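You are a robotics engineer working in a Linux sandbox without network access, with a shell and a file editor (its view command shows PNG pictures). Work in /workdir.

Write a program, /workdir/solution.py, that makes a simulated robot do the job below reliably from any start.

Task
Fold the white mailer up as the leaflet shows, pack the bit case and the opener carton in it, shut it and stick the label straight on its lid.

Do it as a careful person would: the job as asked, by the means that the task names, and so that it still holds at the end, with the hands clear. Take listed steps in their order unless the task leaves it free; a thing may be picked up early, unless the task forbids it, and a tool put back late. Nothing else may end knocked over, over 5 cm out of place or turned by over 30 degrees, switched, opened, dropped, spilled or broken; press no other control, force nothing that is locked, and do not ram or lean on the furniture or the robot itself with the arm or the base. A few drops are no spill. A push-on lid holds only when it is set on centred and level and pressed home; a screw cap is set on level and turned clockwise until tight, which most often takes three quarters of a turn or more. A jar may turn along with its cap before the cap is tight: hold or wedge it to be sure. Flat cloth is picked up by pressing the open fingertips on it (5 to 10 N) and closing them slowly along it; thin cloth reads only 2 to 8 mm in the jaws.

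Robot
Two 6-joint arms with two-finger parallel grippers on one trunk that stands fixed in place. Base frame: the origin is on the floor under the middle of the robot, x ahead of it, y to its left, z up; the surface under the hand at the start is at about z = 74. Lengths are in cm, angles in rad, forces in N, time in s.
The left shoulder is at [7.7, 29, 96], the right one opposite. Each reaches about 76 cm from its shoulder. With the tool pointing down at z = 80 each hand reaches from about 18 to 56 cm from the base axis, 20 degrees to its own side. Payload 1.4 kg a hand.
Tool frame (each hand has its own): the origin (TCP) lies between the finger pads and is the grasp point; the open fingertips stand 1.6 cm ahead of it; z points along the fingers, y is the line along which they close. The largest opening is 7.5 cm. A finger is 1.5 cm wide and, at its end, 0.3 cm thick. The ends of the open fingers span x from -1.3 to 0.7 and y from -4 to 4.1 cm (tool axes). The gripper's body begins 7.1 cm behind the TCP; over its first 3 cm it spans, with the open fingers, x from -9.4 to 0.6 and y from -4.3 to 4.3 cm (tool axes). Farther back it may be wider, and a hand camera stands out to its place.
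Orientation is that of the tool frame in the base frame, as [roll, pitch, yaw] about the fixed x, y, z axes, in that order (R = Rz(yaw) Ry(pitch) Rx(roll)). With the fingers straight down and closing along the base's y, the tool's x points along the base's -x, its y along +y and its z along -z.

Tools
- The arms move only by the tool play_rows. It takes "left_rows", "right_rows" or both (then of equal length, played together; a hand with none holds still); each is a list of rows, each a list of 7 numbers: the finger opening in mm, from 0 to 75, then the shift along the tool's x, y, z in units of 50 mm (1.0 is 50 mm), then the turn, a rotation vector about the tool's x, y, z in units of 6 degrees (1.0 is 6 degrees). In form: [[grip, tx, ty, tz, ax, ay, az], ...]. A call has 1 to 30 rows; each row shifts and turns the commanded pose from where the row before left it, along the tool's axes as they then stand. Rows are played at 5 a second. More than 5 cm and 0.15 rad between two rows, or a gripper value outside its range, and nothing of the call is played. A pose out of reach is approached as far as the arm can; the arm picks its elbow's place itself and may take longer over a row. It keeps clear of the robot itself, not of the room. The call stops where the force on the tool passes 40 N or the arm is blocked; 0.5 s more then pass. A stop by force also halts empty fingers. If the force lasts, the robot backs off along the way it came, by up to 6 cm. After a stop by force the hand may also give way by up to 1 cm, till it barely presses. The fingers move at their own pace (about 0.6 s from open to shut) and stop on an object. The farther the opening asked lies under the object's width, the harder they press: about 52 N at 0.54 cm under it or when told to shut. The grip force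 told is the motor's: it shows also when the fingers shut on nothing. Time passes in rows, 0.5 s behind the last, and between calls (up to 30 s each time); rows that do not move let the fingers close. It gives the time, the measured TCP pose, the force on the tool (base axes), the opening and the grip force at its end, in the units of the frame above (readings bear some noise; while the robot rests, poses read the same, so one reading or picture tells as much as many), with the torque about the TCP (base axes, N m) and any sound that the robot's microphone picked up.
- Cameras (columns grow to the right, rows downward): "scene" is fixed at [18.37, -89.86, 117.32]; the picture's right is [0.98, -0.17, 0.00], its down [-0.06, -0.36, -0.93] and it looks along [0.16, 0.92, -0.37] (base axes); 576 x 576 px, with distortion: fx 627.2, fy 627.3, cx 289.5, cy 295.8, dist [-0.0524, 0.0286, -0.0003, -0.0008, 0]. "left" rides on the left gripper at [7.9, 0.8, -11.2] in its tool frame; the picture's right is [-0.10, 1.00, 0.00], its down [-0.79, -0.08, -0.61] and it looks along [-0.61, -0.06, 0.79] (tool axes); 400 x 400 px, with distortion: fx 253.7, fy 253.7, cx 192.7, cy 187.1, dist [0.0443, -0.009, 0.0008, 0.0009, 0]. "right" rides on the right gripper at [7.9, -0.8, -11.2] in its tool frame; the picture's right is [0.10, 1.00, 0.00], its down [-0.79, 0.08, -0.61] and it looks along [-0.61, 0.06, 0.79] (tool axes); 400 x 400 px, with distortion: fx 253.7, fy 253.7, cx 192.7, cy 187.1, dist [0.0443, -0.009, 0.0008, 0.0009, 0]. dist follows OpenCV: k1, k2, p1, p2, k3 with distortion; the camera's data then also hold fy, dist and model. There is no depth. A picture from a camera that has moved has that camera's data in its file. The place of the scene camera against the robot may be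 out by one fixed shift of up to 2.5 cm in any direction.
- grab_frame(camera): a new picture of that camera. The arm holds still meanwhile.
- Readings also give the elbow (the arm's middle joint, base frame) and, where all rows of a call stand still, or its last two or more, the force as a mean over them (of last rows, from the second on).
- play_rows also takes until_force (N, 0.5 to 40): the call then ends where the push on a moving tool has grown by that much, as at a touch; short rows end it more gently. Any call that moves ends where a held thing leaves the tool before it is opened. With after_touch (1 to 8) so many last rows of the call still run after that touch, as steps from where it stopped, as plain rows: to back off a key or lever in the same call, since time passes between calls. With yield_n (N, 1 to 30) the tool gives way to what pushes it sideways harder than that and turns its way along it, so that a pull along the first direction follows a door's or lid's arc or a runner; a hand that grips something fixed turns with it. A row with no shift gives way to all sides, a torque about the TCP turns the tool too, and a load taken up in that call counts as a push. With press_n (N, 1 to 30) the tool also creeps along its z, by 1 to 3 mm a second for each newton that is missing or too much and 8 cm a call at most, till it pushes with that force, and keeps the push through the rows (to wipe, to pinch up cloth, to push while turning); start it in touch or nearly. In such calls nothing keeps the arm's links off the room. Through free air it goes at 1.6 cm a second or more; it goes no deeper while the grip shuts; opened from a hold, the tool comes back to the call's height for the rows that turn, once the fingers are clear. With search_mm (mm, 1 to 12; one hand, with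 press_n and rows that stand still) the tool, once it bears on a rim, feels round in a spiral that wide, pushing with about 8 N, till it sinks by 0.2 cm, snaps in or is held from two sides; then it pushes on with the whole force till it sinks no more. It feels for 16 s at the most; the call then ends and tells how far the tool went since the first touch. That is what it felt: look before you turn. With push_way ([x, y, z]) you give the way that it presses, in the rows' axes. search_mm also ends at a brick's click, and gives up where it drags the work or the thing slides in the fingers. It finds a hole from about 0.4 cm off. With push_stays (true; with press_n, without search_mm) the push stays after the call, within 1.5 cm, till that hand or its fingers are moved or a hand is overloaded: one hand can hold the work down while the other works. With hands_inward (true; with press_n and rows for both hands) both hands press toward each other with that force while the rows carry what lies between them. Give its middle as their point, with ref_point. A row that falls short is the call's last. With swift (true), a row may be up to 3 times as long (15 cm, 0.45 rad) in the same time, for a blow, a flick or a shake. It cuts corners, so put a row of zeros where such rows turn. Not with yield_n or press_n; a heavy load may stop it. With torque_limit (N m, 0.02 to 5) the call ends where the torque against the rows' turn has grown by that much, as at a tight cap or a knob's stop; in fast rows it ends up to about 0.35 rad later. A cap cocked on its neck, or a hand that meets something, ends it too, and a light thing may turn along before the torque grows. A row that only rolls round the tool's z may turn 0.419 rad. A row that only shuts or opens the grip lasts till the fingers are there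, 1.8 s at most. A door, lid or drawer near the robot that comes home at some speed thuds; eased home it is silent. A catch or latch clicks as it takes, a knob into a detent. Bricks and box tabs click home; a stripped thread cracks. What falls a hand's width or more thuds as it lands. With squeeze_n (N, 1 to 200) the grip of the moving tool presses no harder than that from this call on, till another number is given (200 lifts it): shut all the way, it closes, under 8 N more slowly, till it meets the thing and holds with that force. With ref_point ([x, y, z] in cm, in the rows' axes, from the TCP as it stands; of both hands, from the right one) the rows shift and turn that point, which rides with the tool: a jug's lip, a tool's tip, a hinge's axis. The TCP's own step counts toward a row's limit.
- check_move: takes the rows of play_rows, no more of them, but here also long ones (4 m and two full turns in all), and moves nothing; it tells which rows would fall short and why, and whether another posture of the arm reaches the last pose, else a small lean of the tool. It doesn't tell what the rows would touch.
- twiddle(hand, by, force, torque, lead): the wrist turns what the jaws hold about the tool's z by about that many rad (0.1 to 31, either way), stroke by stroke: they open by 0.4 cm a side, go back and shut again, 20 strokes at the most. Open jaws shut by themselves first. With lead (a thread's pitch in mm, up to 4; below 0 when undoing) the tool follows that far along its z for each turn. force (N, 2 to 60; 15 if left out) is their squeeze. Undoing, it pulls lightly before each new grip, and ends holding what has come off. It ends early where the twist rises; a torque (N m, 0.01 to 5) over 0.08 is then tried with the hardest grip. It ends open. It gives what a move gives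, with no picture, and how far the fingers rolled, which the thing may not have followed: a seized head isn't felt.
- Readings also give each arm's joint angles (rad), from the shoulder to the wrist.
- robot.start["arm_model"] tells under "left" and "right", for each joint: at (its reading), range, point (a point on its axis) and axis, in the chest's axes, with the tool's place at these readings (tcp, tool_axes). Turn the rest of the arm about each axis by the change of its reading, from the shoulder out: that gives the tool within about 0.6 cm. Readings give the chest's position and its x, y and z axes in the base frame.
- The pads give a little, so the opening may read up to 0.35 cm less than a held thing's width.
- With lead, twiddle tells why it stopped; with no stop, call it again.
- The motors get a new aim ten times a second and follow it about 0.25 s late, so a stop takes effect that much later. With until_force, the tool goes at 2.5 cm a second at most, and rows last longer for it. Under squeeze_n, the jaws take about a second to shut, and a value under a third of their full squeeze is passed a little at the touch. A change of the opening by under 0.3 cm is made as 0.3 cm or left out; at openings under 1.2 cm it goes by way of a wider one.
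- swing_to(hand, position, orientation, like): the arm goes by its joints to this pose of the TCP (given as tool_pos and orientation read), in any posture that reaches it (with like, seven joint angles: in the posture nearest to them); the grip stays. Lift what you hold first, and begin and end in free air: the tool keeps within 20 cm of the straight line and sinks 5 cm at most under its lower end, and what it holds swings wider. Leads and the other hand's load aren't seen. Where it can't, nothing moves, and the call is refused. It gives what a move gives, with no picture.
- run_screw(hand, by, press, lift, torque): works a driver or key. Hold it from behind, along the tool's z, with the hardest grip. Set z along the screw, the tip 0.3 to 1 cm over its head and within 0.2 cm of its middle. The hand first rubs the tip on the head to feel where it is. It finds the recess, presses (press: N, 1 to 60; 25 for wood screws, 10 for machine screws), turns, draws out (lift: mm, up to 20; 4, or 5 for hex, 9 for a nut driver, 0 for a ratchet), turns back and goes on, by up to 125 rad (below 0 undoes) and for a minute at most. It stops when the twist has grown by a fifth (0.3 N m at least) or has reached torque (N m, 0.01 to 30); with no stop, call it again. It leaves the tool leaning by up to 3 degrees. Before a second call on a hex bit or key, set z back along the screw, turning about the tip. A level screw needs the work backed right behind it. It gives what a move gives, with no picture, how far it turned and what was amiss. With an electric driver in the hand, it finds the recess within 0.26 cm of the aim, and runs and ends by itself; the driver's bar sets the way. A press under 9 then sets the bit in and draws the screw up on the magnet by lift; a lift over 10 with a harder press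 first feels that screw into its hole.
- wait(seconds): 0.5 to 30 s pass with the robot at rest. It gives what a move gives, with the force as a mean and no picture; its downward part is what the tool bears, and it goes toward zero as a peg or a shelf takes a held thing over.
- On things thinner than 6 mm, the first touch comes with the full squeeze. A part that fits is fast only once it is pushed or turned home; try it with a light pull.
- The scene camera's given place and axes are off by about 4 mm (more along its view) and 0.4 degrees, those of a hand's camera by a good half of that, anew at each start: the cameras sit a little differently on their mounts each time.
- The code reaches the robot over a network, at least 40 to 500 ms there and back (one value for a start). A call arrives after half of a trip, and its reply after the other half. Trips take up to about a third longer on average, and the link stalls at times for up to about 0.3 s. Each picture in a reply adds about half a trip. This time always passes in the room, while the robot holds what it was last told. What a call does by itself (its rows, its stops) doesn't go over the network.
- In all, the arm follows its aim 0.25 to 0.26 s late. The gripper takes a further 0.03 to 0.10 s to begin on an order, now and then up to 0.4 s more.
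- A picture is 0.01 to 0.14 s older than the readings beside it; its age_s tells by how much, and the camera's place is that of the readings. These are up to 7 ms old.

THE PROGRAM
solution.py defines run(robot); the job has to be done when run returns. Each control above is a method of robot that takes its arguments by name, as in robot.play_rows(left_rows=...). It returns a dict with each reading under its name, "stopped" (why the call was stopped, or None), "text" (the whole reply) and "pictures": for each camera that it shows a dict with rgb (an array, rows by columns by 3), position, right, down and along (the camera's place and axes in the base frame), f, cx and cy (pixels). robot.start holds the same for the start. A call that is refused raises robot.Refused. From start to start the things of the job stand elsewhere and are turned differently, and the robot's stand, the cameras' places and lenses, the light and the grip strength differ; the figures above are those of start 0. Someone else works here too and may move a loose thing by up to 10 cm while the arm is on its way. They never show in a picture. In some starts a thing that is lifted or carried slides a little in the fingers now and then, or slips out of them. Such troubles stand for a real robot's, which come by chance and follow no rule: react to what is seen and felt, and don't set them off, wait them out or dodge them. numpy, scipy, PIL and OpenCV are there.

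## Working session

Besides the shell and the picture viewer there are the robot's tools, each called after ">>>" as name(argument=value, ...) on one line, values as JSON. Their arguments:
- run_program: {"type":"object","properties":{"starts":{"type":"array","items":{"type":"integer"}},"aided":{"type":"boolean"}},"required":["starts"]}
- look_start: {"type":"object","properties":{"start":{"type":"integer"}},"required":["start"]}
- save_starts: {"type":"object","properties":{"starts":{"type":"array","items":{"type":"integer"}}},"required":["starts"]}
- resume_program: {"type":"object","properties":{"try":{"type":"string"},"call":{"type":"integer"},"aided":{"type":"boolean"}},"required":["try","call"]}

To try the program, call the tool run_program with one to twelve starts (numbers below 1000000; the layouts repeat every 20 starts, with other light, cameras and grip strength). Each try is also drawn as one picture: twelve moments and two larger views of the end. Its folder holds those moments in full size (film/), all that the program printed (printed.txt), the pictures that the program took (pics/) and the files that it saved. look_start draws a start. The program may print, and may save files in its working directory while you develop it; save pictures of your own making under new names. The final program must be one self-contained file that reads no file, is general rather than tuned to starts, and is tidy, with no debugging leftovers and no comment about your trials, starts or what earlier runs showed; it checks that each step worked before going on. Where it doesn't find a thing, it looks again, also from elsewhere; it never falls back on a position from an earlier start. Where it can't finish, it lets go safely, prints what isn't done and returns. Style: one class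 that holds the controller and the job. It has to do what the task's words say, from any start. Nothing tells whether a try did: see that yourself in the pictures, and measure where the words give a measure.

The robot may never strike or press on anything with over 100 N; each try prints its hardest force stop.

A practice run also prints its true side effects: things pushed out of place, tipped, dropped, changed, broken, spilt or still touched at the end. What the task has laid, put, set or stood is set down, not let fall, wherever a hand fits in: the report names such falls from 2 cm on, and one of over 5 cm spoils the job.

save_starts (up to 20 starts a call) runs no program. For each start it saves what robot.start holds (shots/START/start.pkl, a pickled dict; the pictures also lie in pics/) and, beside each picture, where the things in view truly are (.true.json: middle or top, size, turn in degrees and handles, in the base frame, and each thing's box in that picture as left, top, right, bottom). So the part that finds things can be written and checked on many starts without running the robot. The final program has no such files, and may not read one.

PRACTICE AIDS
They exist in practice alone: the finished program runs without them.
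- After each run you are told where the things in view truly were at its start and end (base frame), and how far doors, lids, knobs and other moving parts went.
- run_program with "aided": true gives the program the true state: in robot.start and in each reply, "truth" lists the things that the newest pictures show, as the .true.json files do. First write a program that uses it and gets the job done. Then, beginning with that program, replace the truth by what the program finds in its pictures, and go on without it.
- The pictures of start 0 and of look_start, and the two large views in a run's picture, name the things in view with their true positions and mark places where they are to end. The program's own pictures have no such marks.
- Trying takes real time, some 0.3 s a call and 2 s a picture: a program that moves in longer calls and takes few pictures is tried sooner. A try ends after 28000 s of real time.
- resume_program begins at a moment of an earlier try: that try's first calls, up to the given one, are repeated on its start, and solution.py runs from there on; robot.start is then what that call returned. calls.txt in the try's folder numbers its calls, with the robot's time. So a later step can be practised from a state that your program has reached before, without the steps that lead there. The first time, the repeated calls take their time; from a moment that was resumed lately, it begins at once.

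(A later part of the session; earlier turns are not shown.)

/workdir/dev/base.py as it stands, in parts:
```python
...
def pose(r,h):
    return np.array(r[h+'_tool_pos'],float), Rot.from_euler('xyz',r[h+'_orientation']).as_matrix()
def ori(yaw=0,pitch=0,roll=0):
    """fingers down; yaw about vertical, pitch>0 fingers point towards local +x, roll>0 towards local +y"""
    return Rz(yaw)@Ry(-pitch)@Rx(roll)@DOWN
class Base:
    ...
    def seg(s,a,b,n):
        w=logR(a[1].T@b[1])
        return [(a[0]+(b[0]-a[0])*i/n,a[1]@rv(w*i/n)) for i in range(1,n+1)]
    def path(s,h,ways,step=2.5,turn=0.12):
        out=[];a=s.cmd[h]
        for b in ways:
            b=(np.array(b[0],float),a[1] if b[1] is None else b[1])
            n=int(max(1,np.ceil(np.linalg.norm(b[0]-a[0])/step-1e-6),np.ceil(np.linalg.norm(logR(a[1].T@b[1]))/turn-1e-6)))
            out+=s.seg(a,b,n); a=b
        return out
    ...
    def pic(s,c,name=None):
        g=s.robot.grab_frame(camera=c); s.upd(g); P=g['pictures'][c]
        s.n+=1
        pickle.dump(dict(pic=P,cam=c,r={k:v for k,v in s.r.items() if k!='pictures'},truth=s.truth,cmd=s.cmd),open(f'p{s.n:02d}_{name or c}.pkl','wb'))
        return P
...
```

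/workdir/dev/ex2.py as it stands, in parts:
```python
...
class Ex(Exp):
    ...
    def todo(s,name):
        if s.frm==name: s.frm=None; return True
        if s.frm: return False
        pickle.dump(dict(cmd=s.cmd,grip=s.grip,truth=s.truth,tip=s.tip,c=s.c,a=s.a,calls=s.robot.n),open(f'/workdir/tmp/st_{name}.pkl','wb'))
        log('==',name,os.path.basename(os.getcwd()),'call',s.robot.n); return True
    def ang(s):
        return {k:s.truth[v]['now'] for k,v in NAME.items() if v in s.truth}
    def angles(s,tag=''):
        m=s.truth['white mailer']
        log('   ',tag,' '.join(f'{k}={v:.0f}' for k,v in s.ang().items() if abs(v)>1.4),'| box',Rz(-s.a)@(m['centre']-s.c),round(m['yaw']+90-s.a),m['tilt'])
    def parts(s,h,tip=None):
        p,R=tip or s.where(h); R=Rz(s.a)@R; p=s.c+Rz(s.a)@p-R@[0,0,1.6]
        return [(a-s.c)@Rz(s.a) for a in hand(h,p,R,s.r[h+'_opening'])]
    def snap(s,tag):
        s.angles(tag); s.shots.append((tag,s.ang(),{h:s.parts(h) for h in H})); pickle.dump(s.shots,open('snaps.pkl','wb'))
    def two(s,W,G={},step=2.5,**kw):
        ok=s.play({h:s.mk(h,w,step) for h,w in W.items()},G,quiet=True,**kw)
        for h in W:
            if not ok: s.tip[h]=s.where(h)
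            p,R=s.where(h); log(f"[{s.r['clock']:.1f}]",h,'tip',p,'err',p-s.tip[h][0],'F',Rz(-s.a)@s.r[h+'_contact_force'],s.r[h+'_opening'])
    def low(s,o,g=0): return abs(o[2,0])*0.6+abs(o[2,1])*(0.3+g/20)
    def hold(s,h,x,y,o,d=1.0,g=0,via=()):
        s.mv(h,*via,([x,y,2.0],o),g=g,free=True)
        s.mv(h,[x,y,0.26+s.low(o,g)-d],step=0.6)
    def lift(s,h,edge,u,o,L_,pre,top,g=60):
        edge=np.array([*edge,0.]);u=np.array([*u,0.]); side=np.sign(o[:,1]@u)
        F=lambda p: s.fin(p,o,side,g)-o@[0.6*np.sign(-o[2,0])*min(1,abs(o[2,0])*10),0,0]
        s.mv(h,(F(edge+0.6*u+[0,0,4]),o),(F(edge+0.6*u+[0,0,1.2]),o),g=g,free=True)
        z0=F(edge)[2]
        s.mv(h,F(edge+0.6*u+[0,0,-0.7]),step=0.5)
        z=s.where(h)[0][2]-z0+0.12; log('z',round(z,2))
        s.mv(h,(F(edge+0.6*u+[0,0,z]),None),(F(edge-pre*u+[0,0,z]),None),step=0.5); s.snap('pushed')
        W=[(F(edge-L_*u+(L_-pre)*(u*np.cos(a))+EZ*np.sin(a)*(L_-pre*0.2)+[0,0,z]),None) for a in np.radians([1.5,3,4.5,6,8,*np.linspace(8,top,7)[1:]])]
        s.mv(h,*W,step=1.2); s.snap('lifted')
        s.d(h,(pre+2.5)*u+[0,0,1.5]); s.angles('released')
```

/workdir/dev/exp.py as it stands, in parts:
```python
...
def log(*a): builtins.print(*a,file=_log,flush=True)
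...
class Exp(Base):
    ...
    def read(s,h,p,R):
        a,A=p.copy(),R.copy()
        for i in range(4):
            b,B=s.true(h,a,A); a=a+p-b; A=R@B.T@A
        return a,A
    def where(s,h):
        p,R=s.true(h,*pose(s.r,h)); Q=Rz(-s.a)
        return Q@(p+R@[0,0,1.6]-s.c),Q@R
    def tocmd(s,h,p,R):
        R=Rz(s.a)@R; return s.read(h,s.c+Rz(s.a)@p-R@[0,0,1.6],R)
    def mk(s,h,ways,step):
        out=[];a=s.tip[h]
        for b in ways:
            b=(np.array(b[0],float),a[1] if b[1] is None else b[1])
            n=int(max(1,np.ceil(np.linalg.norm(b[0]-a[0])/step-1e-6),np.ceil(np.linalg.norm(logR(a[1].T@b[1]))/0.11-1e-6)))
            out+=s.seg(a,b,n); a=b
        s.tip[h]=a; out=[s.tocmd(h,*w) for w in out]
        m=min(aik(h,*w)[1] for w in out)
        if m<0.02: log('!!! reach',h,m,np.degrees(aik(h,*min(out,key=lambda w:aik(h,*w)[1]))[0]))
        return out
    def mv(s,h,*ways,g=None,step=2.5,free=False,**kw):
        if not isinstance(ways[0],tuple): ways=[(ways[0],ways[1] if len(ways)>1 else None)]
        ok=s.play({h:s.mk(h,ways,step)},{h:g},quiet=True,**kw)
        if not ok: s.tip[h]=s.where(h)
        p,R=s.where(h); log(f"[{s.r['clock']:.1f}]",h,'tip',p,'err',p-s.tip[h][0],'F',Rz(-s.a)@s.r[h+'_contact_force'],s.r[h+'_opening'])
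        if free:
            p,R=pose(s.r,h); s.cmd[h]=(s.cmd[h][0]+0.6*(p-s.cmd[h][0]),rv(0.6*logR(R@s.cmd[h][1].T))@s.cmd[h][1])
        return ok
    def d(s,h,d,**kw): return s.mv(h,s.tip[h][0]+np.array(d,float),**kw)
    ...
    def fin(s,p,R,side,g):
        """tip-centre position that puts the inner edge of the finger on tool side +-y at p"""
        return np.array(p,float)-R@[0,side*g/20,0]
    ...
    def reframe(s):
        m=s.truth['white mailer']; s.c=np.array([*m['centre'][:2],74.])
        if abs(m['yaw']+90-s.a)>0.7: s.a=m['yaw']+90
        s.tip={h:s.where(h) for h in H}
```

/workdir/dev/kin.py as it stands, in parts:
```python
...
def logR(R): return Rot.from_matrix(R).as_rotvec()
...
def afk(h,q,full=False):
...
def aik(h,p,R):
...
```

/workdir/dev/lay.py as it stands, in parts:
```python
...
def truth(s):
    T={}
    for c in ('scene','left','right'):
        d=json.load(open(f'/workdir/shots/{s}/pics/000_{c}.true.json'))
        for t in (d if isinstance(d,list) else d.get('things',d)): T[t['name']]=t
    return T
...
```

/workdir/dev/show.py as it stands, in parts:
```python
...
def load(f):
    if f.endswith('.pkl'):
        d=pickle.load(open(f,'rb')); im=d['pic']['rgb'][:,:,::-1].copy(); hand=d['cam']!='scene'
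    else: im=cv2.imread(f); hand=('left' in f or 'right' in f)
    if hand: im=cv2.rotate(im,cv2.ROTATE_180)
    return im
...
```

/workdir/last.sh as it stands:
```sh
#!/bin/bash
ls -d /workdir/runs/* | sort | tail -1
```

View /workdir/tmp/a.png

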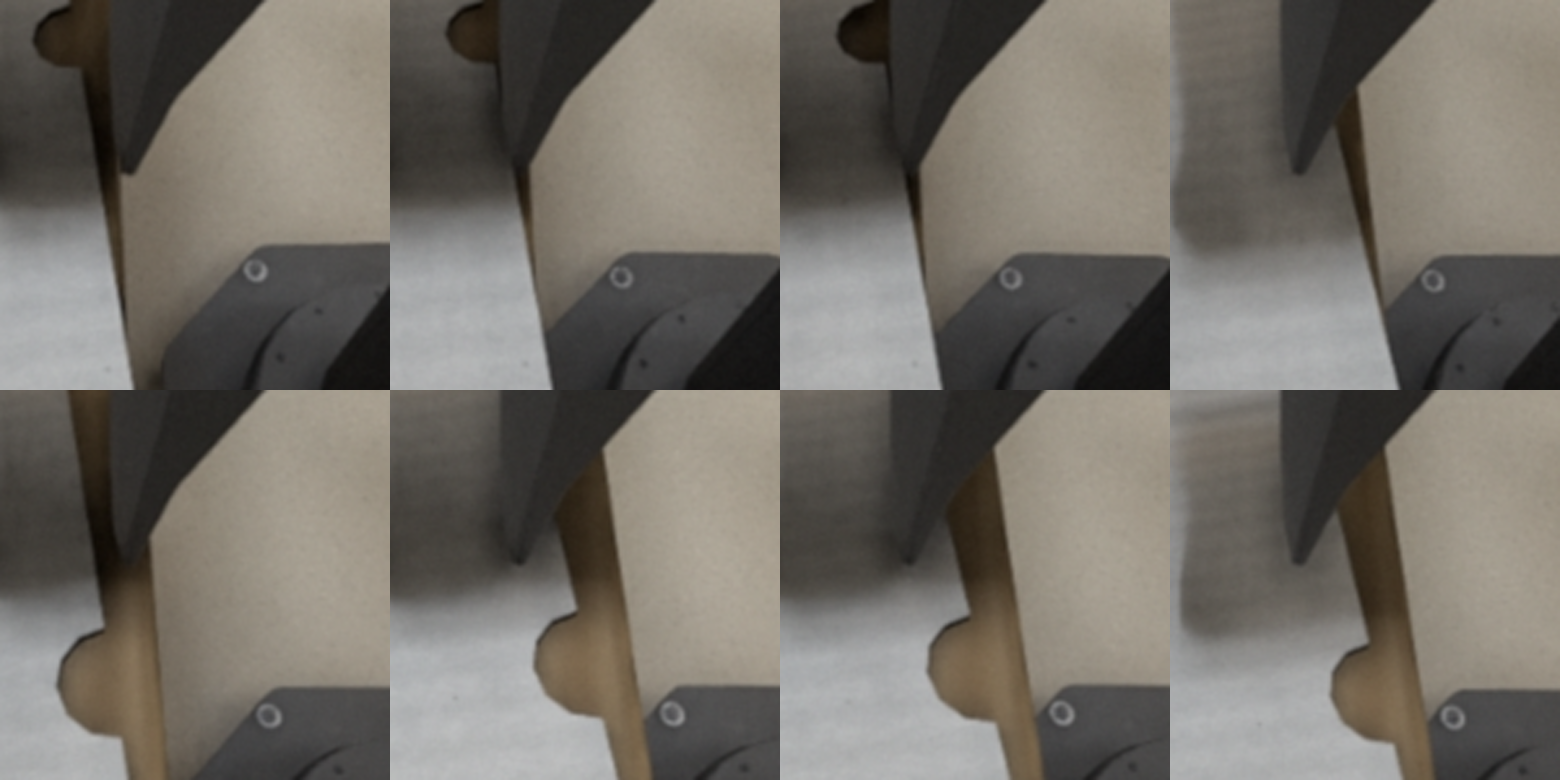

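```bash
cd /workdir; cat > solution.py <<'EOF'
import sys; sys.path.insert(0,'/workdir/dev')
from ex2 import *
rad=np.radians
def run(robot):
    b=Ex(robot,11,'back'); L,R=H; b.todo('back')
    b.d(L,[-2,5,0],free=True)
    b.d(R,[0,0,0.7]); b.d(R,[2.2,-1,0],step=0.5); b.angles('drag'); b.d(R,[0,0,3]); b.reframe()
    b.hold(R,2.5,0.5,ori(60,25,25),d=1.9)
    o=ori(-90,0,8); g=30; Y=3.2
    F=lambda p,o=o:b.fin(p,o,-1,g)
    for pre,rows in ((2.6,0.15),(3.4,0.15)):
        b.mv(L,(F([-12.2,Y,4]),o),(F([-12.2,Y,1.2]),o),g=g,free=True)
        b.mv(L,F([-12.2,Y,-0.7]),step=0.5); z=b.where(L)[0][2]-F([0,0,0])[2]+0.1; log('z',z)
        b.mv(L,(F([-12.2,Y,z]),None),(F([-11.6+pre,Y,z]),None),step=0.5); b.snap('pushed'); b.pic(L)
        b.mv(L,*[(F([-11.6+pre,Y,z+h]),o) for h in (.15,.3,.45,.6,.8,1.1,1.5,2)]); b.snap('up'); b.pic(L)
        if b.ang()['front']>10: break
        b.mv(L,F([-13,Y,3])); b.angles('rel')
    def at(a):
        r=4.7+0.3*min(1,a/40); o=ori(-90,0,8+17*np.clip((a-45)/50,0,1)); a=rad(a)
        return F([-5.4-r*np.cos(a),Y,z+(r+max(0,0.8-a)*1.2)*np.sin(a)],o),o
    a0=44
    for a in (70,90,105,118):
        b.mv(L,*[at(x) for x in np.linspace(a0,a,4)],step=1.2); b.snap(f'at {a}'); a0=a
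        if a>80: a0=a-50; b.mv(L,*[at(x) for x in np.linspace(a,a0,4)],step=1.2); b.angles('   rel')
    b.d(L,[-1,0,6],free=True); b.angles('done'); b.pic(L); b.pic(R)
    b.todo('back2')
EOF
```

```text
(no output)
```

>>> resume_program(try="020_start11", call=41, aided=true)

```text
start 11: the program ran to its end; ended at 123 s after 30 calls; force stops 0; side effects: swap box is still touched; picture: runs/022_start11/film.png
truly, at the start (base frame, cm): white mailer middle [37.8, 2.7, 74.1], turned -87.0 degrees; bit case middle [37.4, 34.9, 74.9], turned -164.0 degrees; white mailer inside top [38.2, 2.7, 74.3], turned -87.0 degrees; opener carton middle [54.1, 35.6, 74.9], turned -175.0 degrees; label middle [50.2, -30.5, 81.5], turned -74.0 degrees; white mailer left inner wall middle [36.9, 22.1, 74.1], turned to 0.0 degrees (shut 90.0, open 0.0); white mailer left wall top middle [37.0, 18.6, 74.1], turned to 0.0 degrees (shut 90.0, open 0.0); white mailer left outer wall middle [37.2, 15.1, 74.1], turned to -0.0 degrees (shut 90.0, open 0.0); white mailer left front ear middle [28.8, 13.6, 74.1], turned to -0.0 degrees (shut 90.0, open 0.0); white mailer left back ear middle [45.6, 14.4, 74.1], turned to 0.0 degrees (shut 90.0, open 0.0); white mailer left lid wing middle [54.2, 14.0, 74.1], turned to 0.0 degrees (shut 90.0, open 0.0); white mailer front wall middle [29.3, 2.3, 74.1], turned to 0.0 degrees (shut 90.0, open 0.0); white mailer back wall middle [46.3, 3.1, 74.1], turned to -0.0 degrees (shut 90.0, open 0.0); label feeder middle [54.3, -29.3, 77.7], turned -74.0 degrees; white mailer right inner wall middle [38.7, -16.7, 74.1], turned to 0.0 degrees (shut 90.0, open 0.0); white mailer lid middle [54.7, 3.5, 74.1], turned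 to -0.0 degrees (shut 90.0, open 0.0)
truly, at the end (base frame, cm): white mailer middle [38.4, 3.6, 74.1], turned -83.0 degrees; bit case middle [37.4, 34.9, 74.9], turned -164.0 degrees; white mailer inside top [38.8, 3.6, 74.3], turned -83.0 degrees; opener carton middle [54.1, 35.6, 74.9], turned -175.0 degrees; label middle [50.2, -30.5, 81.5], turned -74.0 degrees; white mailer back wall middle [46.6, 4.5, 75.6], turned to 26.5 degrees (shut 90.0, open 0.0); white mailer front wall middle [30.0, 2.6, 74.1], turned to -0.0 degrees (shut 90.0, open 0.0); white mailer right back ear middle [47.8, -6.8, 75.5], turned to 0.0 degrees (shut 90.0, open 0.0); white mailer right outer wall middle [39.9, -8.9, 74.2], turned to 0.1 degrees (shut 90.0, open 0.0); white mailer left back ear middle [45.1, 15.8, 75.5], turned to 0.0 degrees (shut 90.0, open 0.0); white mailer left outer wall middle [37.0, 16.0, 74.2], turned to 0.0 degrees (shut 90.0, open 0.0); white mailer lid middle [54.0, 5.4, 79.3], turned to 0.3 degrees (shut 90.0, open 0.0); white mailer left front ear middle [28.7, 13.9, 74.2], turned to 0.0 degrees (shut 90.0, open 0.0); white mailer right front ear middle [31.4, -8.7, 74.2], turned to 0.0 degrees (shut 90.0, open 0.0); white mailer right wall top middle [40.3, -12.3, 74.2], turned to -0.0 degrees (shut 90.0, open 0.0); white mailer left wall top middle [36.5, 19.4, 74.2], turned to -0.0 degrees (shut 90.0, open 0.0)
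truly, parts that move: white mailer left inner wall turns from 90 (shut) to 0 (open) degrees: 0 at the start, 0 to 0 on the way, 0 at the end; white mailer left wall top turns from 90 (shut) to 0 (open) degrees: 0 at the start, 0 to 0 on the way, -0 at the end; white mailer left outer wall turns from 90 (shut) to 0 (open) degrees: -0 at the start, -0 to -0 on the way, 0 at the end; white mailer left front ear turns from 90 (shut) to 0 (open) degrees: -0 at the start, -0 to -0 on the way, 0 at the end; white mailer left back ear turns from 90 (shut) to 0 (open) degrees: 0 at the start, 0 to 0 on the way, 0 at the end; white mailer left lid wing turns from 90 (shut) to 0 (open) degrees: 0 at the start, 0 to 0 on the way, 0 at the end; white mailer front wall turns from 90 (shut) to 0 (open) degrees: 0 at the start, 0 to 1.2 on the way, -0 at the end; white mailer back wall turns from 90 (shut) to 0 (open) degrees: -0 at the start, -0 to 27.6 on the way, 26.5 at the end
```

```bash
cd /workdir; d=$(./last.sh); cat $d/log.txt
```

```text
[80.2] left tip [-8.01  8.53 11.1 ] err [0.01 0.13 0.14] F [ 0.87 -4.57 -0.6 ] 3.01
[81.1] right tip [ 2.6  -0.86  0.17] err [0.1  0.14 0.34] F [ 6.1  -1.87  7.  ] 0.0
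[82.8] right tip [ 4.09 -1.6   0.19] err [-0.61  0.4   0.36] F [-7.18 -1.52  4.6 ] 0.0
    drag back=27 Lwing=16 | box [ 0.88 -0.22  0.1 ] 0 0
[84.0] right tip [ 4.6  -1.76  2.42] err [-0.1   0.24 -0.41] F [ 1.13  0.85 -3.1 ] 0.0
[84.9] right tip [2.25 0.6  1.78] err [-0.25  0.1  -0.22] F [ 7.8   2.34 -2.4 ] 0.0
[86.8] right tip [ 2.35  0.66 -0.05] err [-0.15  0.16  1.23] F [-0.01 -2.93 13.7 ] 0.0
[88.8] left tip [-10.68   2.99   1.62] err [ 0.03 -0.21  0.21] F [-0.07  0.21  0.6 ] 3.01
[90.3] left tip [-10.78   3.2   -0.19] err [-0.07 -0.    0.3 ] F [-1.7   2.26 13.1 ] 2.99
z -0.29891281277760373
[92.7] left tip [-9.58  3.53 -0.16] err [-2.06  0.33 -0.07] F [-8.67  1.52  5.  ] 3.04
    pushed back=27 Lwing=16 | box [0.21 0.07 0.1 ] 0 0
[95.3] left tip [-7.82  3.04  1.63] err [-0.31 -0.16 -0.28] F [-0.17 -0.48 -2.1 ] 3.01
    up back=27 Lwing=16 | box [0.31 0.06 0.1 ] -1 0
[96.8] left tip [-11.58   3.28   3.24] err [-0.07  0.08  0.03] F [ 1.41 -2.92 -1.5 ] 3.01
    rel back=27 Lwing=16 | box [0.31 0.06 0.1 ] -1 0
[98.1] left tip [-10.92   3.3    1.52] err [-0.2   0.1   0.11] F [ 0.14 -0.42  1.2 ] 3.01
[99.7] left tip [-10.81   3.4   -0.2 ] err [-0.09  0.2   0.29] F [-3.26  1.27 12.9 ] 3.01
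z -0.3122752376346394
[102.2] left tip [-9.42  3.51 -0.19] err [-2.7   0.31 -0.08] F [-11.54  -1.61  14.7 ] 2.99
    pushed back=27 Lwing=16 | box [0.32 0.16 0.1 ] -1 0
[104.9] left tip [-6.87  3.15  1.49] err [-0.15 -0.05 -0.4 ] F [-0.25 -1.08 -2.7 ] 3.01
    up back=26 Lwing=16 | box [0.42 0.14 0.1 ] -1 0
[106.3] left tip [-11.24   3.04   2.75] err [ 0.28 -0.16 -0.46] F [ 1.96 -3.3  -1.8 ] 3.01
    rel back=26 Lwing=16 | box [0.42 0.14 0.1 ] -1 0
[108.4] left tip [-5.68  3.17  4.65] err [-0.01 -0.03 -0.16] F [ 0.92 -2.05 -0.2 ] 3.01
    at 70 back=26 Lwing=16 | box [0.42 0.14 0.1 ] -1 0
[110.1] left tip [-4.14  3.2   4.91] err [-0.11  0.   -0.37] F [ 1.04 -1.96  0.6 ] 3.01
    at 90 back=26 Lwing=16 | box [0.44 0.24 0.1 ] -1 0
[112.2] left tip [-7.51  3.3   3.1 ] err [ 0.23  0.1  -0.09] F [ 0.91 -3.56 -0.4 ] 3.01
       rel back=26 Lwing=16 | box [0.44 0.24 0.1 ] -1 0
[114.5] left tip [-2.8   3.22  5.12] err [-0.05  0.02 -0.03] F [ 0.84 -1.94  0.8 ] 3.01
    at 105 back=26 Lwing=16 | box [0.44 0.24 0.1 ] -1 0
[116.6] left tip [-6.62  3.31  4.04] err [ 0.18  0.11 -0.04] F [0.51 0.03 1.1 ] 3.01
       rel back=26 Lwing=16 | box [0.44 0.24 0.1 ] -1 0
[118.7] left tip [-1.66  3.37  4.64] err [ 0.04  0.17 -0.09] F [-0.01 -0.81  2.  ] 3.01
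    at 118 back=26 Lwing=16 | box [0.44 0.24 0.1 ] -1 0
[120.9] left tip [-5.58  3.24  4.8 ] err [0.25 0.04 0.07] F [ 0.53 -1.29 -0.9 ] 3.01
       rel back=26 Lwing=16 | box [0.44 0.24 0.1 ] -1 0
[122.2] left cmd [30.27  5.91 86.58] err [ 0.28  0.08 -1.04] rot [ 0.6  0.  -0.4] F [0.6, 0.1, -1.9] open 3.01 ['left hand out of reach, approached as far as the arm can: row 3 (row 3: the arm would meet the other arm; shor']
[122.2] left tip [-6.53  3.27  9.7 ] err [0. 0. 0.] F [ 0.61  0.02 -1.9 ] 3.01
    done back=26 Lwing=16 | box [0.44 0.24 0.1 ] -1 0
== back2 022_start11 call 71
```

```bash
cd /workdir; cat > solution.py <<'EOF'
import sys; sys.path.insert(0,'/workdir/dev')
from ex2 import *
import exp
rad=np.radians
def run(robot):
    b=Ex(robot,11,'back2'); L,R=H; b.todo('back2')
    out=exp.log; exp.log=lambda *a:0
    b.cmd[L]=pose(b.r,L); b.tip[L]=b.where(L)
    Y=4
    for yaw,pit,rol,g,pre,v in ((0,0,5,60,1.2,.1),(0,-6,5,60,1.2,.1),(0,-12,5,60,1.2,.1),(0,6,5,60,1.2,.1),(15,-6,5,60,1.2,.1),(-15,-6,5,60,1.2,.1),(0,-6,5,60,0.6,.1),(0,-6,5,60,2,.1),(0,-6,12,45,1.2,.1),(0,-6,20,30,1.2,.1),(0,-6,5,60,1.2,.05),(0,-6,5,60,1.2,.3)):
        o=ori(-90+yaw,pit,rol); F=lambda p:b.fin(p,o,-1,g)
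        e=-11.6+(Rz(-b.a)@(b.truth['white mailer']['centre']-b.c))[0]
        b.mv(L,(F([e-.7,Y,3]),o),(F([e-.7,Y,1.2]),o),g=g,free=True)
        b.mv(L,F([e-.7,Y,-0.7]),step=0.5); z=b.where(L)[0][2]-F([0,0,0])[2]+0.1
        b.mv(L,(F([e-.7,Y,z]),None),(F([e+pre,Y,z]),None),step=0.5); w=b.where(L)[0]-F([e,Y,0]); A=[]
        for h in (0.7,1.4):
            b.mv(L,F([e+pre,Y,z+h]),step=v); A.append((round(b.ang()['front'],1),(b.where(L)[0]-F([e,Y,0]))[::2]))
        out(yaw,pit,rol,g,pre,v,'z',round(z,2),'pushed',w[::2],*A)
        b.mv(L,F([e-1.5,Y,z+1.6]))
    b.angles()
EOF
```

```text
(no output)
```

>>> resume_program(try="022_start11", call=71, aided=true)

```text
start 11: the program ran to its end; ended at 246 s after 72 calls; force stops 0; side effects: swap box is still touched; picture: runs/023_start11/film.png
truly, at the start (base frame, cm): white mailer middle [37.8, 2.7, 74.1], turned -87.0 degrees; bit case middle [37.4, 34.9, 74.9], turned -164.0 degrees; white mailer inside top [38.2, 2.7, 74.3], turned -87.0 degrees; opener carton middle [54.1, 35.6, 74.9], turned -175.0 degrees; label middle [50.2, -30.5, 81.5], turned -74.0 degrees; white mailer left inner wall middle [36.9, 22.1, 74.1], turned to 0.0 degrees (shut 90.0, open 0.0); white mailer left wall top middle [37.0, 18.6, 74.1], turned to 0.0 degrees (shut 90.0, open 0.0); white mailer left outer wall middle [37.2, 15.1, 74.1], turned to -0.0 degrees (shut 90.0, open 0.0); white mailer left front ear middle [28.8, 13.6, 74.1], turned to -0.0 degrees (shut 90.0, open 0.0); white mailer left back ear middle [45.6, 14.4, 74.1], turned to 0.0 degrees (shut 90.0, open 0.0); white mailer left lid wing middle [54.2, 14.0, 74.1], turned to 0.0 degrees (shut 90.0, open 0.0); white mailer front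 wall middle [29.3, 2.3, 74.1], turned to 0.0 degrees (shut 90.0, open 0.0); white mailer back wall middle [46.3, 3.1, 74.1], turned to -0.0 degrees (shut 90.0, open 0.0); label feeder middle [54.3, -29.3, 77.7], turned -74.0 degrees; white mailer right inner wall middle [38.7, -16.7, 74.1], turned to 0.0 degrees (shut 90.0, open 0.0); white mailer lid middle [54.7, 3.5, 74.1], turned to -0.0 degrees (shut 90.0, open 0.0)
truly, at the end (base frame, cm): white mailer middle [38.6, 3.8, 74.1], turned -84.0 degrees; bit case middle [37.4, 34.9, 74.9], turned -164.0 degrees; white mailer inside top [39.0, 3.8, 74.3], turned -84.0 degrees; opener carton middle [54.1, 35.6, 74.9], turned -175.0 degrees; label middle [50.2, -30.5, 81.5], turned -74.0 degrees; white mailer front wall middle [30.2, 3.0, 74.2], turned to 0.6 degrees (shut 90.0, open 0.0); white mailer back wall middle [46.9, 4.6, 75.5], turned to 26.2 degrees (shut 90.0, open 0.0); white mailer left front ear middle [29.2, 14.3, 74.2], turned to 0.0 degrees (shut 90.0, open 0.0); white mailer right back ear middle [47.8, -6.7, 75.5], turned to 0.0 degrees (shut 90.0, open 0.0); white mailer right outer wall middle [39.9, -8.6, 74.2], turned to 0.1 degrees (shut 90.0, open 0.0); white mailer left back ear middle [45.6, 15.9, 75.5], turned to 0.0 degrees (shut 90.0, open 0.0); white mailer left outer wall middle [37.4, 16.2, 74.1], turned to 0.0 degrees (shut 90.0, open 0.0); white mailer lid middle [54.3, 5.3, 79.3], turned to 0.2 degrees (shut 90.0, open 0.0); white mailer right front ear middle [31.4, -8.3, 74.2], turned to 0.0 degrees (shut 90.0, open 0.0); white mailer right wall top middle [40.2, -12.1, 74.2], turned to -0.0 degrees (shut 90.0, open 0.0); white mailer left wall top middle [37.1, 19.7, 74.2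], turned to 0.0 degrees (shut 90.0, open 0.0)
truly, parts that move: white mailer left inner wall turns from 90 (shut) to 0 (open) degrees: 0 at the start, 0 to 0 on the way, 0 at the end; white mailer left wall top turns from 90 (shut) to 0 (open) degrees: 0 at the start, 0 to 0 on the way, 0 at the end; white mailer left outer wall turns from 90 (shut) to 0 (open) degrees: -0 at the start, -0 to -0 on the way, 0 at the end; white mailer left front ear turns from 90 (shut) to 0 (open) degrees: -0 at the start, -0 to -0 on the way, 0 at the end; white mailer left back ear turns from 90 (shut) to 0 (open) degrees: 0 at the start, 0 to 0 on the way, 0 at the end; white mailer left lid wing turns from 90 (shut) to 0 (open) degrees: 0 at the start, 0 to 0 on the way, 0 at the end; white mailer front wall turns from 90 (shut) to 0 (open) degrees: 0 at the start, 0 to 4.8 on the way, 0.6 at the end; white mailer back wall turns from 90 (shut) to 0 (open) degrees: -0 at the start, -0 to 27.6 on the way, 26.2 at the end
```

```bash
cd /workdir; d=$(./last.sh); cat $d/log.txt | sed 's/array//g'
```

```text
0 0 5 60 1.2 0.1 z -0.29 pushed [ 0.29 -0.42] (3.2, ([0.29, 0.04])) (1.1, ([1.01, 0.82]))
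0 -6 5 60 1.2 0.1 z -0.24 pushed [ 0.29 -0.35] (3.8, ([0.35, 0.06])) (0.3, ([1.03, 0.96]))
0 -12 5 60 1.2 0.1 z -0.16 pushed [ 0.28 -0.24] (4.0, ([0.28, 0.26])) (0.5, ([1.04, 1.06]))
0 6 5 60 1.2 0.1 z -0.26 pushed [ 0.23 -0.41] (0.7, ([0.78, 0.22])) (0.7, ([0.99, 0.81]))
15 -6 5 60 1.2 0.1 z -0.25 pushed [ 0.11 -0.33] (4.4, ([0.09, 0.11])) (0.7, ([0.95, 0.85]))
-15 -6 5 60 1.2 0.1 z -0.24 pushed [ 0.2  -0.39] (2.9, ([ 0.24, -0.08])) (0.9, ([1.19, 0.88]))
0 -6 5 60 0.6 0.1 z -0.22 pushed [ 0.23 -0.3 ] (4.1, ([0.25, 0.15])) (1.0, ([0.61, 0.97]))
0 -6 5 60 2 0.1 z -0.23 pushed [ 0.53 -0.32] (4.3, ([0.69, 0.08])) (0.4, ([1.79, 1.  ]))
0 -6 12 45 1.2 0.1 z -0.18 pushed [ 0.34 -0.28] (3.0, ([0.33, 0.06])) (0.9, ([1.19, 1.02]))
0 -6 20 30 1.2 0.1 z -0.14 pushed [ 0.27 -0.24] (2.6, ([0.35, 0.05])) (0.9, ([0.92, 1.16]))
0 -6 5 60 1.2 0.05 z -0.24 pushed [ 0.24 -0.39] (2.9, ([0.26, 0.06])) (1.0, ([0.88, 0.82]))
0 -6 5 60 1.2 0.3 z -0.24 pushed [ 0.28 -0.35] (4.8, ([0.31, 0.15])) (0.6, ([1.06, 1.01]))
     back=26 Lwing=16 | box [0.66 0.41 0.1 ] -2 0
```

```bash
cd /workdir; cat > solution.py <<'EOF'
import sys; sys.path.insert(0,'/workdir/dev')
from ex2 import *
import exp
rad=np.radians
def run(robot):
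    b=Ex(robot,11,'back2'); L,R=H; b.todo('back2')
    out=exp.log; exp.log=lambda *a:0
    b.cmd[L]=pose(b.r,L); b.tip[L]=b.where(L)
    Y=4
    for k,(yaw,pit,rol,g,pre,v) in enumerate(((0,-10,5,60,1.2,.1),(0,-10,5,60,2.4,.1),(0,-20,5,60,1.8,.1),(25,-10,5,60,1.8,.1))):
        o=ori(-90+yaw,pit,rol); F=lambda p:b.fin(p,o,-1,g)
        e=-11.6+(Rz(-b.a)@(b.truth['white mailer']['centre']-b.c))[0]
        b.mv(L,(F([e-.7,Y,3]),o),(F([e-.7,Y,1.2]),o),g=g,free=True)
        b.mv(L,F([e-.7,Y,-0.7]),step=0.5); z=b.where(L)[0][2]-F([0,0,0])[2]+0.1
        b.mv(L,(F([e-.7,Y,z]),None),(F([e+pre,Y,z]),None),step=0.5); w=b.where(L)[0]-F([e,Y,0]); A=[]
        for i,h in enumerate(np.arange(0.3,1.6,0.15)):
            b.mv(L,F([e+pre,Y,z+h]),step=v); w2=b.where(L)[0]-F([e,Y,0]); A.append(f"{b.ang()['front']:.1f}({w2[0]:.2f},{w2[2]-w[2]:.2f})")
            if k==0 and i in (1,3,4,5): b.pic(L)
            if i>3 and b.ang()['front']<1.5: break
        out(yaw,pit,rol,g,pre,v,'z',round(z,2),'pushed',w[::2],*A)
        b.mv(L,F([e-1.5,Y,z+1.6]))
    b.angles()
EOF
cat > crop.sh <<'EOF'
#!/bin/bash
# crop.sh y0 y1 x0 x1 zoom cols
cd /workdir; python3 - <<EOT
import pickle,glob,cv2,numpy as np
ims=[cv2.resize(cv2.rotate(pickle.load(open(f,'rb'))['pic']['rgb'][:,:,::-1].copy(),cv2.ROTATE_180)[$1:$2,$3:$4],None,fx=$5,fy=$5,interpolation=cv2.INTER_CUBIC) for f in sorted(glob.glob('$(./last.sh)/p[0-9]*.pkl'))]
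ims=[(255*(i/255.)**0.65).astype(np.uint8) for i in ims]
while len(ims)%$6: ims.append(0*ims[0])
cv2.imwrite('tmp/a.png',np.vstack([np.hstack(ims[i:i+$6]) for i in range(0,len(ims),$6)]))
EOT
EOF
chmod +x crop.sh
```

```text
(no output)
```

>>> resume_program(try="022_start11", call=71, aided=true)

```text
start 11: the program ran to its end; ended at 186 s after 51 calls; force stops 0; side effects: swap box is still touched; picture: runs/024_start11/film.png
truly, at the start (base frame, cm): white mailer middle [37.8, 2.7, 74.1], turned -87.0 degrees; bit case middle [37.4, 34.9, 74.9], turned -164.0 degrees; white mailer inside top [38.2, 2.7, 74.3], turned -87.0 degrees; opener carton middle [54.1, 35.6, 74.9], turned -175.0 degrees; label middle [50.2, -30.5, 81.5], turned -74.0 degrees; white mailer left inner wall middle [36.9, 22.1, 74.1], turned to 0.0 degrees (shut 90.0, open 0.0); white mailer left wall top middle [37.0, 18.6, 74.1], turned to 0.0 degrees (shut 90.0, open 0.0); white mailer left outer wall middle [37.2, 15.1, 74.1], turned to -0.0 degrees (shut 90.0, open 0.0); white mailer left front ear middle [28.8, 13.6, 74.1], turned to -0.0 degrees (shut 90.0, open 0.0); white mailer left back ear middle [45.6, 14.4, 74.1], turned to 0.0 degrees (shut 90.0, open 0.0); white mailer left lid wing middle [54.2, 14.0, 74.1], turned to 0.0 degrees (shut 90.0, open 0.0); white mailer front wall middle [29.3, 2.3, 74.1], turned to 0.0 degrees (shut 90.0, open 0.0); white mailer back wall middle [46.3, 3.1, 74.1], turned to -0.0 degrees (shut 90.0, open 0.0); label feeder middle [54.3, -29.3, 77.7], turned -74.0 degrees; white mailer right inner wall middle [38.7, -16.7, 74.1], turned to 0.0 degrees (shut 90.0, open 0.0); white mailer lid middle [54.7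, 3.5, 74.1], turned to -0.0 degrees (shut 90.0, open 0.0)
truly, at the end (base frame, cm): white mailer middle [39.0, 3.9, 74.1], turned -85.0 degrees; bit case middle [37.4, 34.9, 74.9], turned -164.0 degrees; white mailer inside top [39.4, 3.9, 74.3], turned -85.0 degrees; opener carton middle [54.1, 35.6, 74.9], turned -175.0 degrees; label middle [50.2, -30.5, 81.5], turned -74.0 degrees; white mailer front wall middle [30.5, 3.1, 74.2], turned to 1.0 degrees (shut 90.0, open 0.0); white mailer back wall middle [47.2, 4.6, 75.5], turned to 26.0 degrees (shut 90.0, open 0.0); white mailer left front ear middle [29.6, 14.5, 74.2], turned to 0.0 degrees (shut 90.0, open 0.0); white mailer right back ear middle [48.0, -6.8, 75.5], turned to 0.0 degrees (shut 90.0, open 0.0); white mailer right outer wall middle [40.0, -8.6, 74.2], turned to 0.1 degrees (shut 90.0, open 0.0); white mailer left back ear middle [46.1, 15.9, 75.5], turned to 0.0 degrees (shut 90.0, open 0.0); white mailer left outer wall middle [37.9, 16.3, 74.2], turned to 0.0 degrees (shut 90.0, open 0.0); white mailer lid middle [54.7, 5.2, 79.2], turned to 0.2 degrees (shut 90.0, open 0.0); white mailer right front ear middle [31.5, -8.2, 74.2], turned to 0.0 degrees (shut 90.0, open 0.0); white mailer right wall top middle [40.3, -12.1, 74.2], turned to -0.0 degrees (shut 90.0, open 0.0); white mailer left wall top middle [37.6, 19.8, 74.2], turned to -0.0 degrees (shut 90.0, open 0.0)
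truly, parts that move: white mailer left inner wall turns from 90 (shut) to 0 (open) degrees: 0 at the start, 0 to 0 on the way, 0 at the end; white mailer left wall top turns from 90 (shut) to 0 (open) degrees: 0 at the start, 0 to 0 on the way, -0 at the end; white mailer left outer wall turns from 90 (shut) to 0 (open) degrees: -0 at the start, -0 to -0 on the way, 0 at the end; white mailer left front ear turns from 90 (shut) to 0 (open) degrees: -0 at the start, -0 to -0 on the way, 0 at the end; white mailer left back ear turns from 90 (shut) to 0 (open) degrees: 0 at the start, 0 to 0 on the way, 0 at the end; white mailer left lid wing turns from 90 (shut) to 0 (open) degrees: 0 at the start, 0 to 0 on the way, 0 at the end; white mailer front wall turns from 90 (shut) to 0 (open) degrees: 0 at the start, 0 to 8.9 on the way, 1 at the end; white mailer back wall turns from 90 (shut) to 0 (open) degrees: -0 at the start, -0 to 26.5 on the way, 26 at the end
```

```bash
cd /workdir; d=$(./last.sh); cat $d/log.txt | sed 's/array//g'; ./crop.sh 180 300 210 310 3.6 4
```

```text
0 -10 5 60 1.2 0.1 z -0.15 pushed [ 0.26 -0.26] 0.0(0.27,0.04) 1.1(0.25,0.19) 2.8(0.28,0.39) 3.6(0.23,0.47) 1.0(0.65,0.61)
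0 -10 5 60 2.4 0.1 z -0.2 pushed [ 0.72 -0.19] 2.5(0.77,0.05) 2.5(0.77,0.06) 3.0(0.78,0.14) 4.2(0.81,0.28) 5.4(0.78,0.42) 6.2(0.83,0.50) 8.0(0.88,0.71) 8.9(0.88,0.83) -0.0(2.03,1.06)
0 -20 5 60 1.8 0.1 z -0.0 pushed [ 0.47 -0.08] 1.4(0.50,0.16) 1.7(0.48,0.21) 3.2(0.49,0.40) 3.5(0.48,0.43) 4.5(0.48,0.53) 6.0(0.53,0.71) 6.0(0.53,0.70) 6.0(0.53,0.70) 6.0(0.53,0.71)
25 -10 5 60 1.8 0.1 z -0.19 pushed [ 0.12 -0.18] 1.5(0.12,0.02) 1.5(0.12,0.02) 1.5(0.12,0.02) 1.5(0.13,0.05) 1.6(0.13,0.05) 2.3(0.12,0.14) 2.9(0.14,0.20) 3.7(0.11,0.29) 3.7(0.11,0.30)
     back=26 Lwing=16 | box [1.07 0.45 0.1 ] -3 0
```

View /workdir/tmp/a.png

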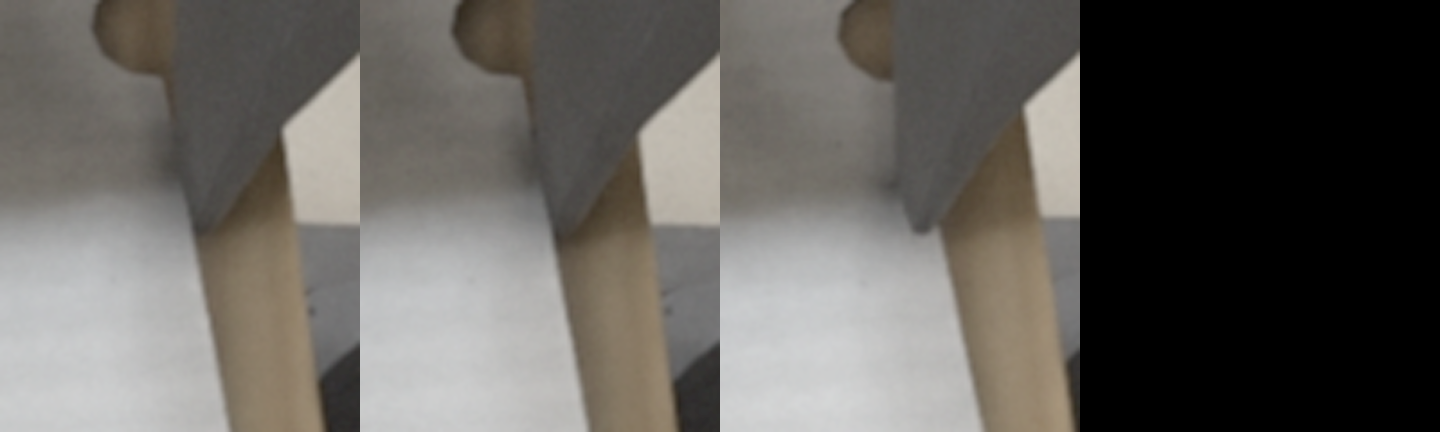

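```bash
cd /workdir; cat > tmp/k.py <<'EOF'
import sys,glob,pickle; sys.path.insert(0,'/workdir/dev')
from base import *
for h in H:
  D=[];T=[]
  for f in ('019','020','021','022','023','024'):
    for cmd,r in pickle.load(open(glob.glob(f'/workdir/runs/{f}*/calls.pkl')[0],'rb')):
        if r['stopped']: continue
        p,R=pose(r,h); q=aik(h,p,R)[0]; qc=aik(h,*cmd[h])[0]
        _,_,P,A=afk(h,q,True); J=np.vstack([np.cross(A,p-P).T/100,A.T])
        D.append(qc-q); T.append(-J.T@np.r_[r[h+'_contact_force'],r[h+'_torque']])
  D=np.array(D);T=np.array(T)
  dD=np.diff(D,axis=0);dT=np.diff(T,axis=0); ok=(np.abs(dT).max(1)>0.15)
  for j in range(6):
    w=ok&(np.abs(dD[:,j])>0.004)
    k=np.median(dT[w,j]/dD[w,j]) if w.any() else 0
    print(h,j,w.sum(),'k',round(k,1),'res',np.median(np.abs(dT[w,j]-k*dD[w,j])).round(3),'tau pct',np.percentile(T[:,j],[5,25,50,75,95]),'dq0',np.percentile(np.degrees(D[:,j]-T[:,j]/k),[5,50,95]))
EOF
python3 tmp/k.py
```

```text
left 0 52 k 135.9 res 0.793 tau pct [-1.83 -1.02 -0.21  0.03  0.72] dq0 [-0.42  0.12  0.57]
left 1 96 k 72.5 res 0.948 tau pct [-1.2  -0.59  0.    0.39  3.44] dq0 [-2.36 -0.2   0.88]
left 2 91 k 59.4 res 0.996 tau pct [-1.63 -0.38  0.23  0.81  1.39] dq0 [-1.71 -0.32  1.62]
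left 3 118 k 26.0 res 0.481 tau pct [-1.27 -0.49  0.12  0.56  0.98] dq0 [-2.43 -0.57  1.95]
left 4 80 k 15.2 res 0.118 tau pct [-0.17 -0.04  0.13  0.56  0.9 ] dq0 [-0.95 -0.07  0.88]
left 5 100 k 10.3 res 0.045 tau pct [-0.27 -0.13 -0.05  0.02  0.12] dq0 [-0.78 -0.12  0.58]
right 0 4 k 299.6 res 1.257 tau pct [1.28 1.7  1.89 2.07 2.34] dq0 [-0.01  0.12  0.21]
right 1 10 k 228.7 res 1.706 tau pct [5.32 6.02 6.28 6.47 6.83] dq0 [-1.17 -1.   -0.77]
right 2 9 k 36.1 res 1.725 tau pct [2.25 2.81 2.99 3.17 3.41] dq0 [-4.4  -3.7  -2.84]
right 3 18 k 26.9 res 0.701 tau pct [-0.55 -0.32 -0.16 -0.07  0.13] dq0 [-1.25 -0.75 -0.08]
right 4 11 k 15.1 res 0.219 tau pct [0.22 0.4  0.47 0.55 0.64] dq0 [-0.52  0.13  0.72]
right 5 11 k 16.1 res 0.239 tau pct [-0.22 -0.18 -0.16 -0.14 -0.1 ] dq0 [-0.36 -0.13  0.2 ]
```

```bash
cd /workdir; cat >> tmp/k.py <<'EOF'
  if h=='left':
    im=np.full((300,1800,3),255,np.uint8)
    for j in range(6):
        sx=140/np.percentile(np.abs(dD[:,j]),99); sy=140/np.percentile(np.abs(dT[:,j]),99)
        for a,b in zip(dD[:,j],dT[:,j]): cv2.circle(im,(int(300*j+150+a*sx),int(150-b*sy)),2,(200,0,0),-1)
        for k in (10,20,40,80): cv2.line(im,(300*j+150,150),(int(300*j+150+min(140,140/sy/k*sx)),int(150-min(140,140/sx*k*sy))),(0,0,255),1)
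        cv2.putText(im,f'J{j+1} dq{np.degrees(140/sx):.1f} tau{140/sy:.1f}',(300*j+5,14),0,0.5,(0,0,0),1)
    cv2.imwrite('/workdir/tmp/a.png',im)
EOF
python3 tmp/k.py >/dev/null
```

```text
(no output)
```

View /workdir/tmp/a.png

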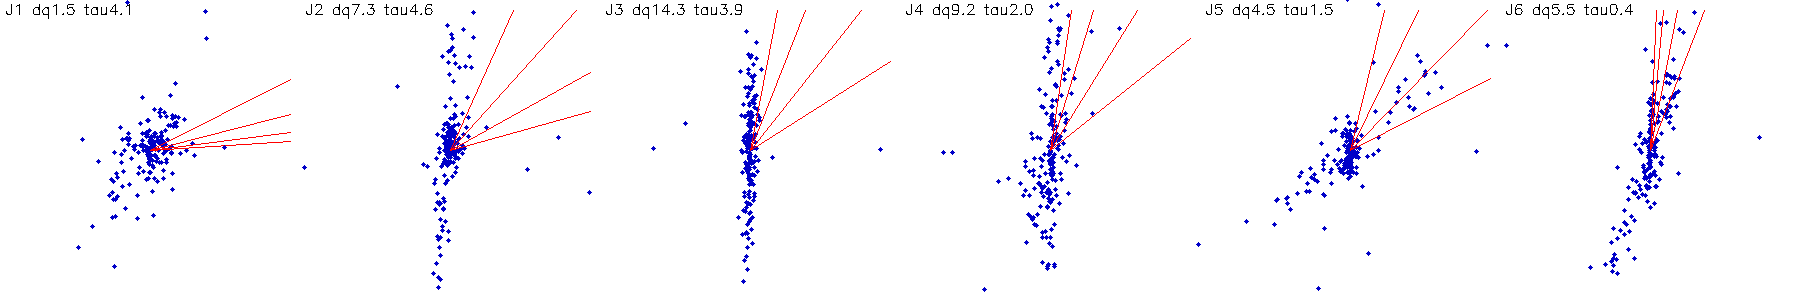

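```bash
cd /workdir; python3 - <<'EOF'
s=open('dev/exp.py').read()
s=s.replace('''    def tocmd(s,h,p,R):
        R=Rz(s.a)@R; return s.read(h,s.c+Rz(s.a)@p-R@[0,0,1.6],R)''','''    def tocmd(s,h,p,R,F=None):
        R=Rz(s.a)@R; p,R=s.read(h,s.c+Rz(s.a)@p-R@[0,0,1.6],R)
        if F is None or not np.any(F): return p,R
        q=aik(h,p,R)[0]; _,_,P,A=afk(h,q,True)
        return afk(h,q+np.cross(A,p+R@[0,0,1.6]-P)@(Rz(s.a)@F)/100/KJ)''')
s=s.replace('''        out=[];a=s.tip[h]
        for b in ways:
            b=(np.array(b[0],float),a[1] if b[1] is None else b[1])
            n=int(max(1,np.ceil(np.linalg.norm(b[0]-a[0])/step-1e-6),np.ceil(np.linalg.norm(logR(a[1].T@b[1]))/0.11-1e-6)))
            out+=s.seg(a,b,n); a=b
        s.tip[h]=a; out=[s.tocmd(h,*w) for w in out]''','''        out=[];a=s.tip[h]; f0=a[2] if len(a)>2 else np.zeros(3)
        for b in ways:
            f=np.array(b[2] if len(b)>2 else [0,0,0],float)
            b=(np.array(b[0],float),a[1] if b[1] is None else b[1])
            n=int(max(1,np.ceil(np.linalg.norm(b[0]-a[0])/step-1e-6),np.ceil((np.linalg.norm(logR(a[1].T@b[1]))+0.012*np.linalg.norm(f-f0))/0.11-1e-6),np.ceil(np.linalg.norm(f-f0)/5)))
            out+=[(*w,f0+(f-f0)*(i+1)/n) for i,w in enumerate(s.seg(a,b,n))]; a=(*b,f); f0=f
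        s.tip[h]=a; out=[s.tocmd(h,*w) for w in out]''')
s=s.replace("FR={","KJ=np.array([200,300,250,30,15,15.])\nFR={")
s=s.replace("""'err',p-s.tip[h][0],'F',Rz(-s.a)@s.r[h+'_contact_force'],s.r[h+'_opening'])
        if free""","""'err',p-s.tip[h][0],np.degrees(logR(R@s.tip[h][1].T)).round(),'F',(Rz(-s.a)@s.r[h+'_contact_force']).round(),s.r[h+'_opening'])
        if free""")
open('dev/exp.py','w').write(s)
s=open('dev/ex2.py').read()
s=s.replace('''    def lift(s''','''    def press(s,h,x,y,o,N=25,via=()):
        s.mv(h,*via,([x,y,2.0],o),g=0,free=True); p=[x,y,0.1+s.low(o,0)]
        s.mv(h,(p,o),(p,o,[0,0,-N]),step=0.7)
    def lift(s''').replace("p,R=tip or s.where(h)","p,R=(tip or s.where(h))[:2]")
open('dev/ex2.py','w').write(s)
EOF
cat > solution.py <<'EOF'
import sys; sys.path.insert(0,'/workdir/dev')
from ex2 import *
rad=np.radians
def run(robot):
    b=Ex(robot,11,'back2'); L,R=H; b.todo('back2')
    b.cmd[L]=pose(b.r,L); b.tip[L]=b.where(L)
    b.mv(L,[-11,5,4]); b.d(R,[0,0,4]); b.reframe(); b.press(R,1,0,ori(60,25,25))
    Y=4
    for k,(yaw,pit,rol,g,P) in enumerate(((0,-8,6,50,8),(0,-8,6,50,12),(0,-8,6,50,16),(0,-8,6,50,20))):
        o=ori(-90+yaw,pit,rol); F=lambda p:b.fin(p,o,-1,g)
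        e=-11.6+(Rz(-b.a)@(b.truth['white mailer']['centre']-b.c))[0]
        b.mv(L,(F([e-.7,Y,3]),o),(F([e-.7,Y,1.2]),o),g=g,free=True)
        b.mv(L,F([e-.7,Y,-0.7]),step=0.5); z=b.where(L)[0][2]-F([0,0,0])[2]+0.05
        b.mv(L,(F([e-.7,Y,z]),None),(F([e+.3,Y,z]),None),(F([e+.3,Y,z]),None,[P,0,0]),step=0.5); w=b.where(L)[0]-F([e,Y,0]); A=[]
        for i,h in enumerate((0.6,1.2,1.8,2.4)):
            b.mv(L,(F([e+0.3+h*h/12,Y,z+h]),None,[P,0,0]),step=0.15); w2=b.where(L)[0]-F([e,Y,0]); A.append(f"{b.ang()['front']:.1f}({w2[0]:.2f},{w2[2]-w[2]:.2f})")
            if i and b.ang()['front']<1.5: break
        log('>>>',yaw,pit,rol,g,P,'z',round(z,2),'pushed',w[::2],*A); b.angles()
        ok=b.ang()['front']>15
        b.mv(L,F([e-1.5,Y,z+2.6])); b.angles()
        if ok: break
EOF
```

```text
(no output)
```

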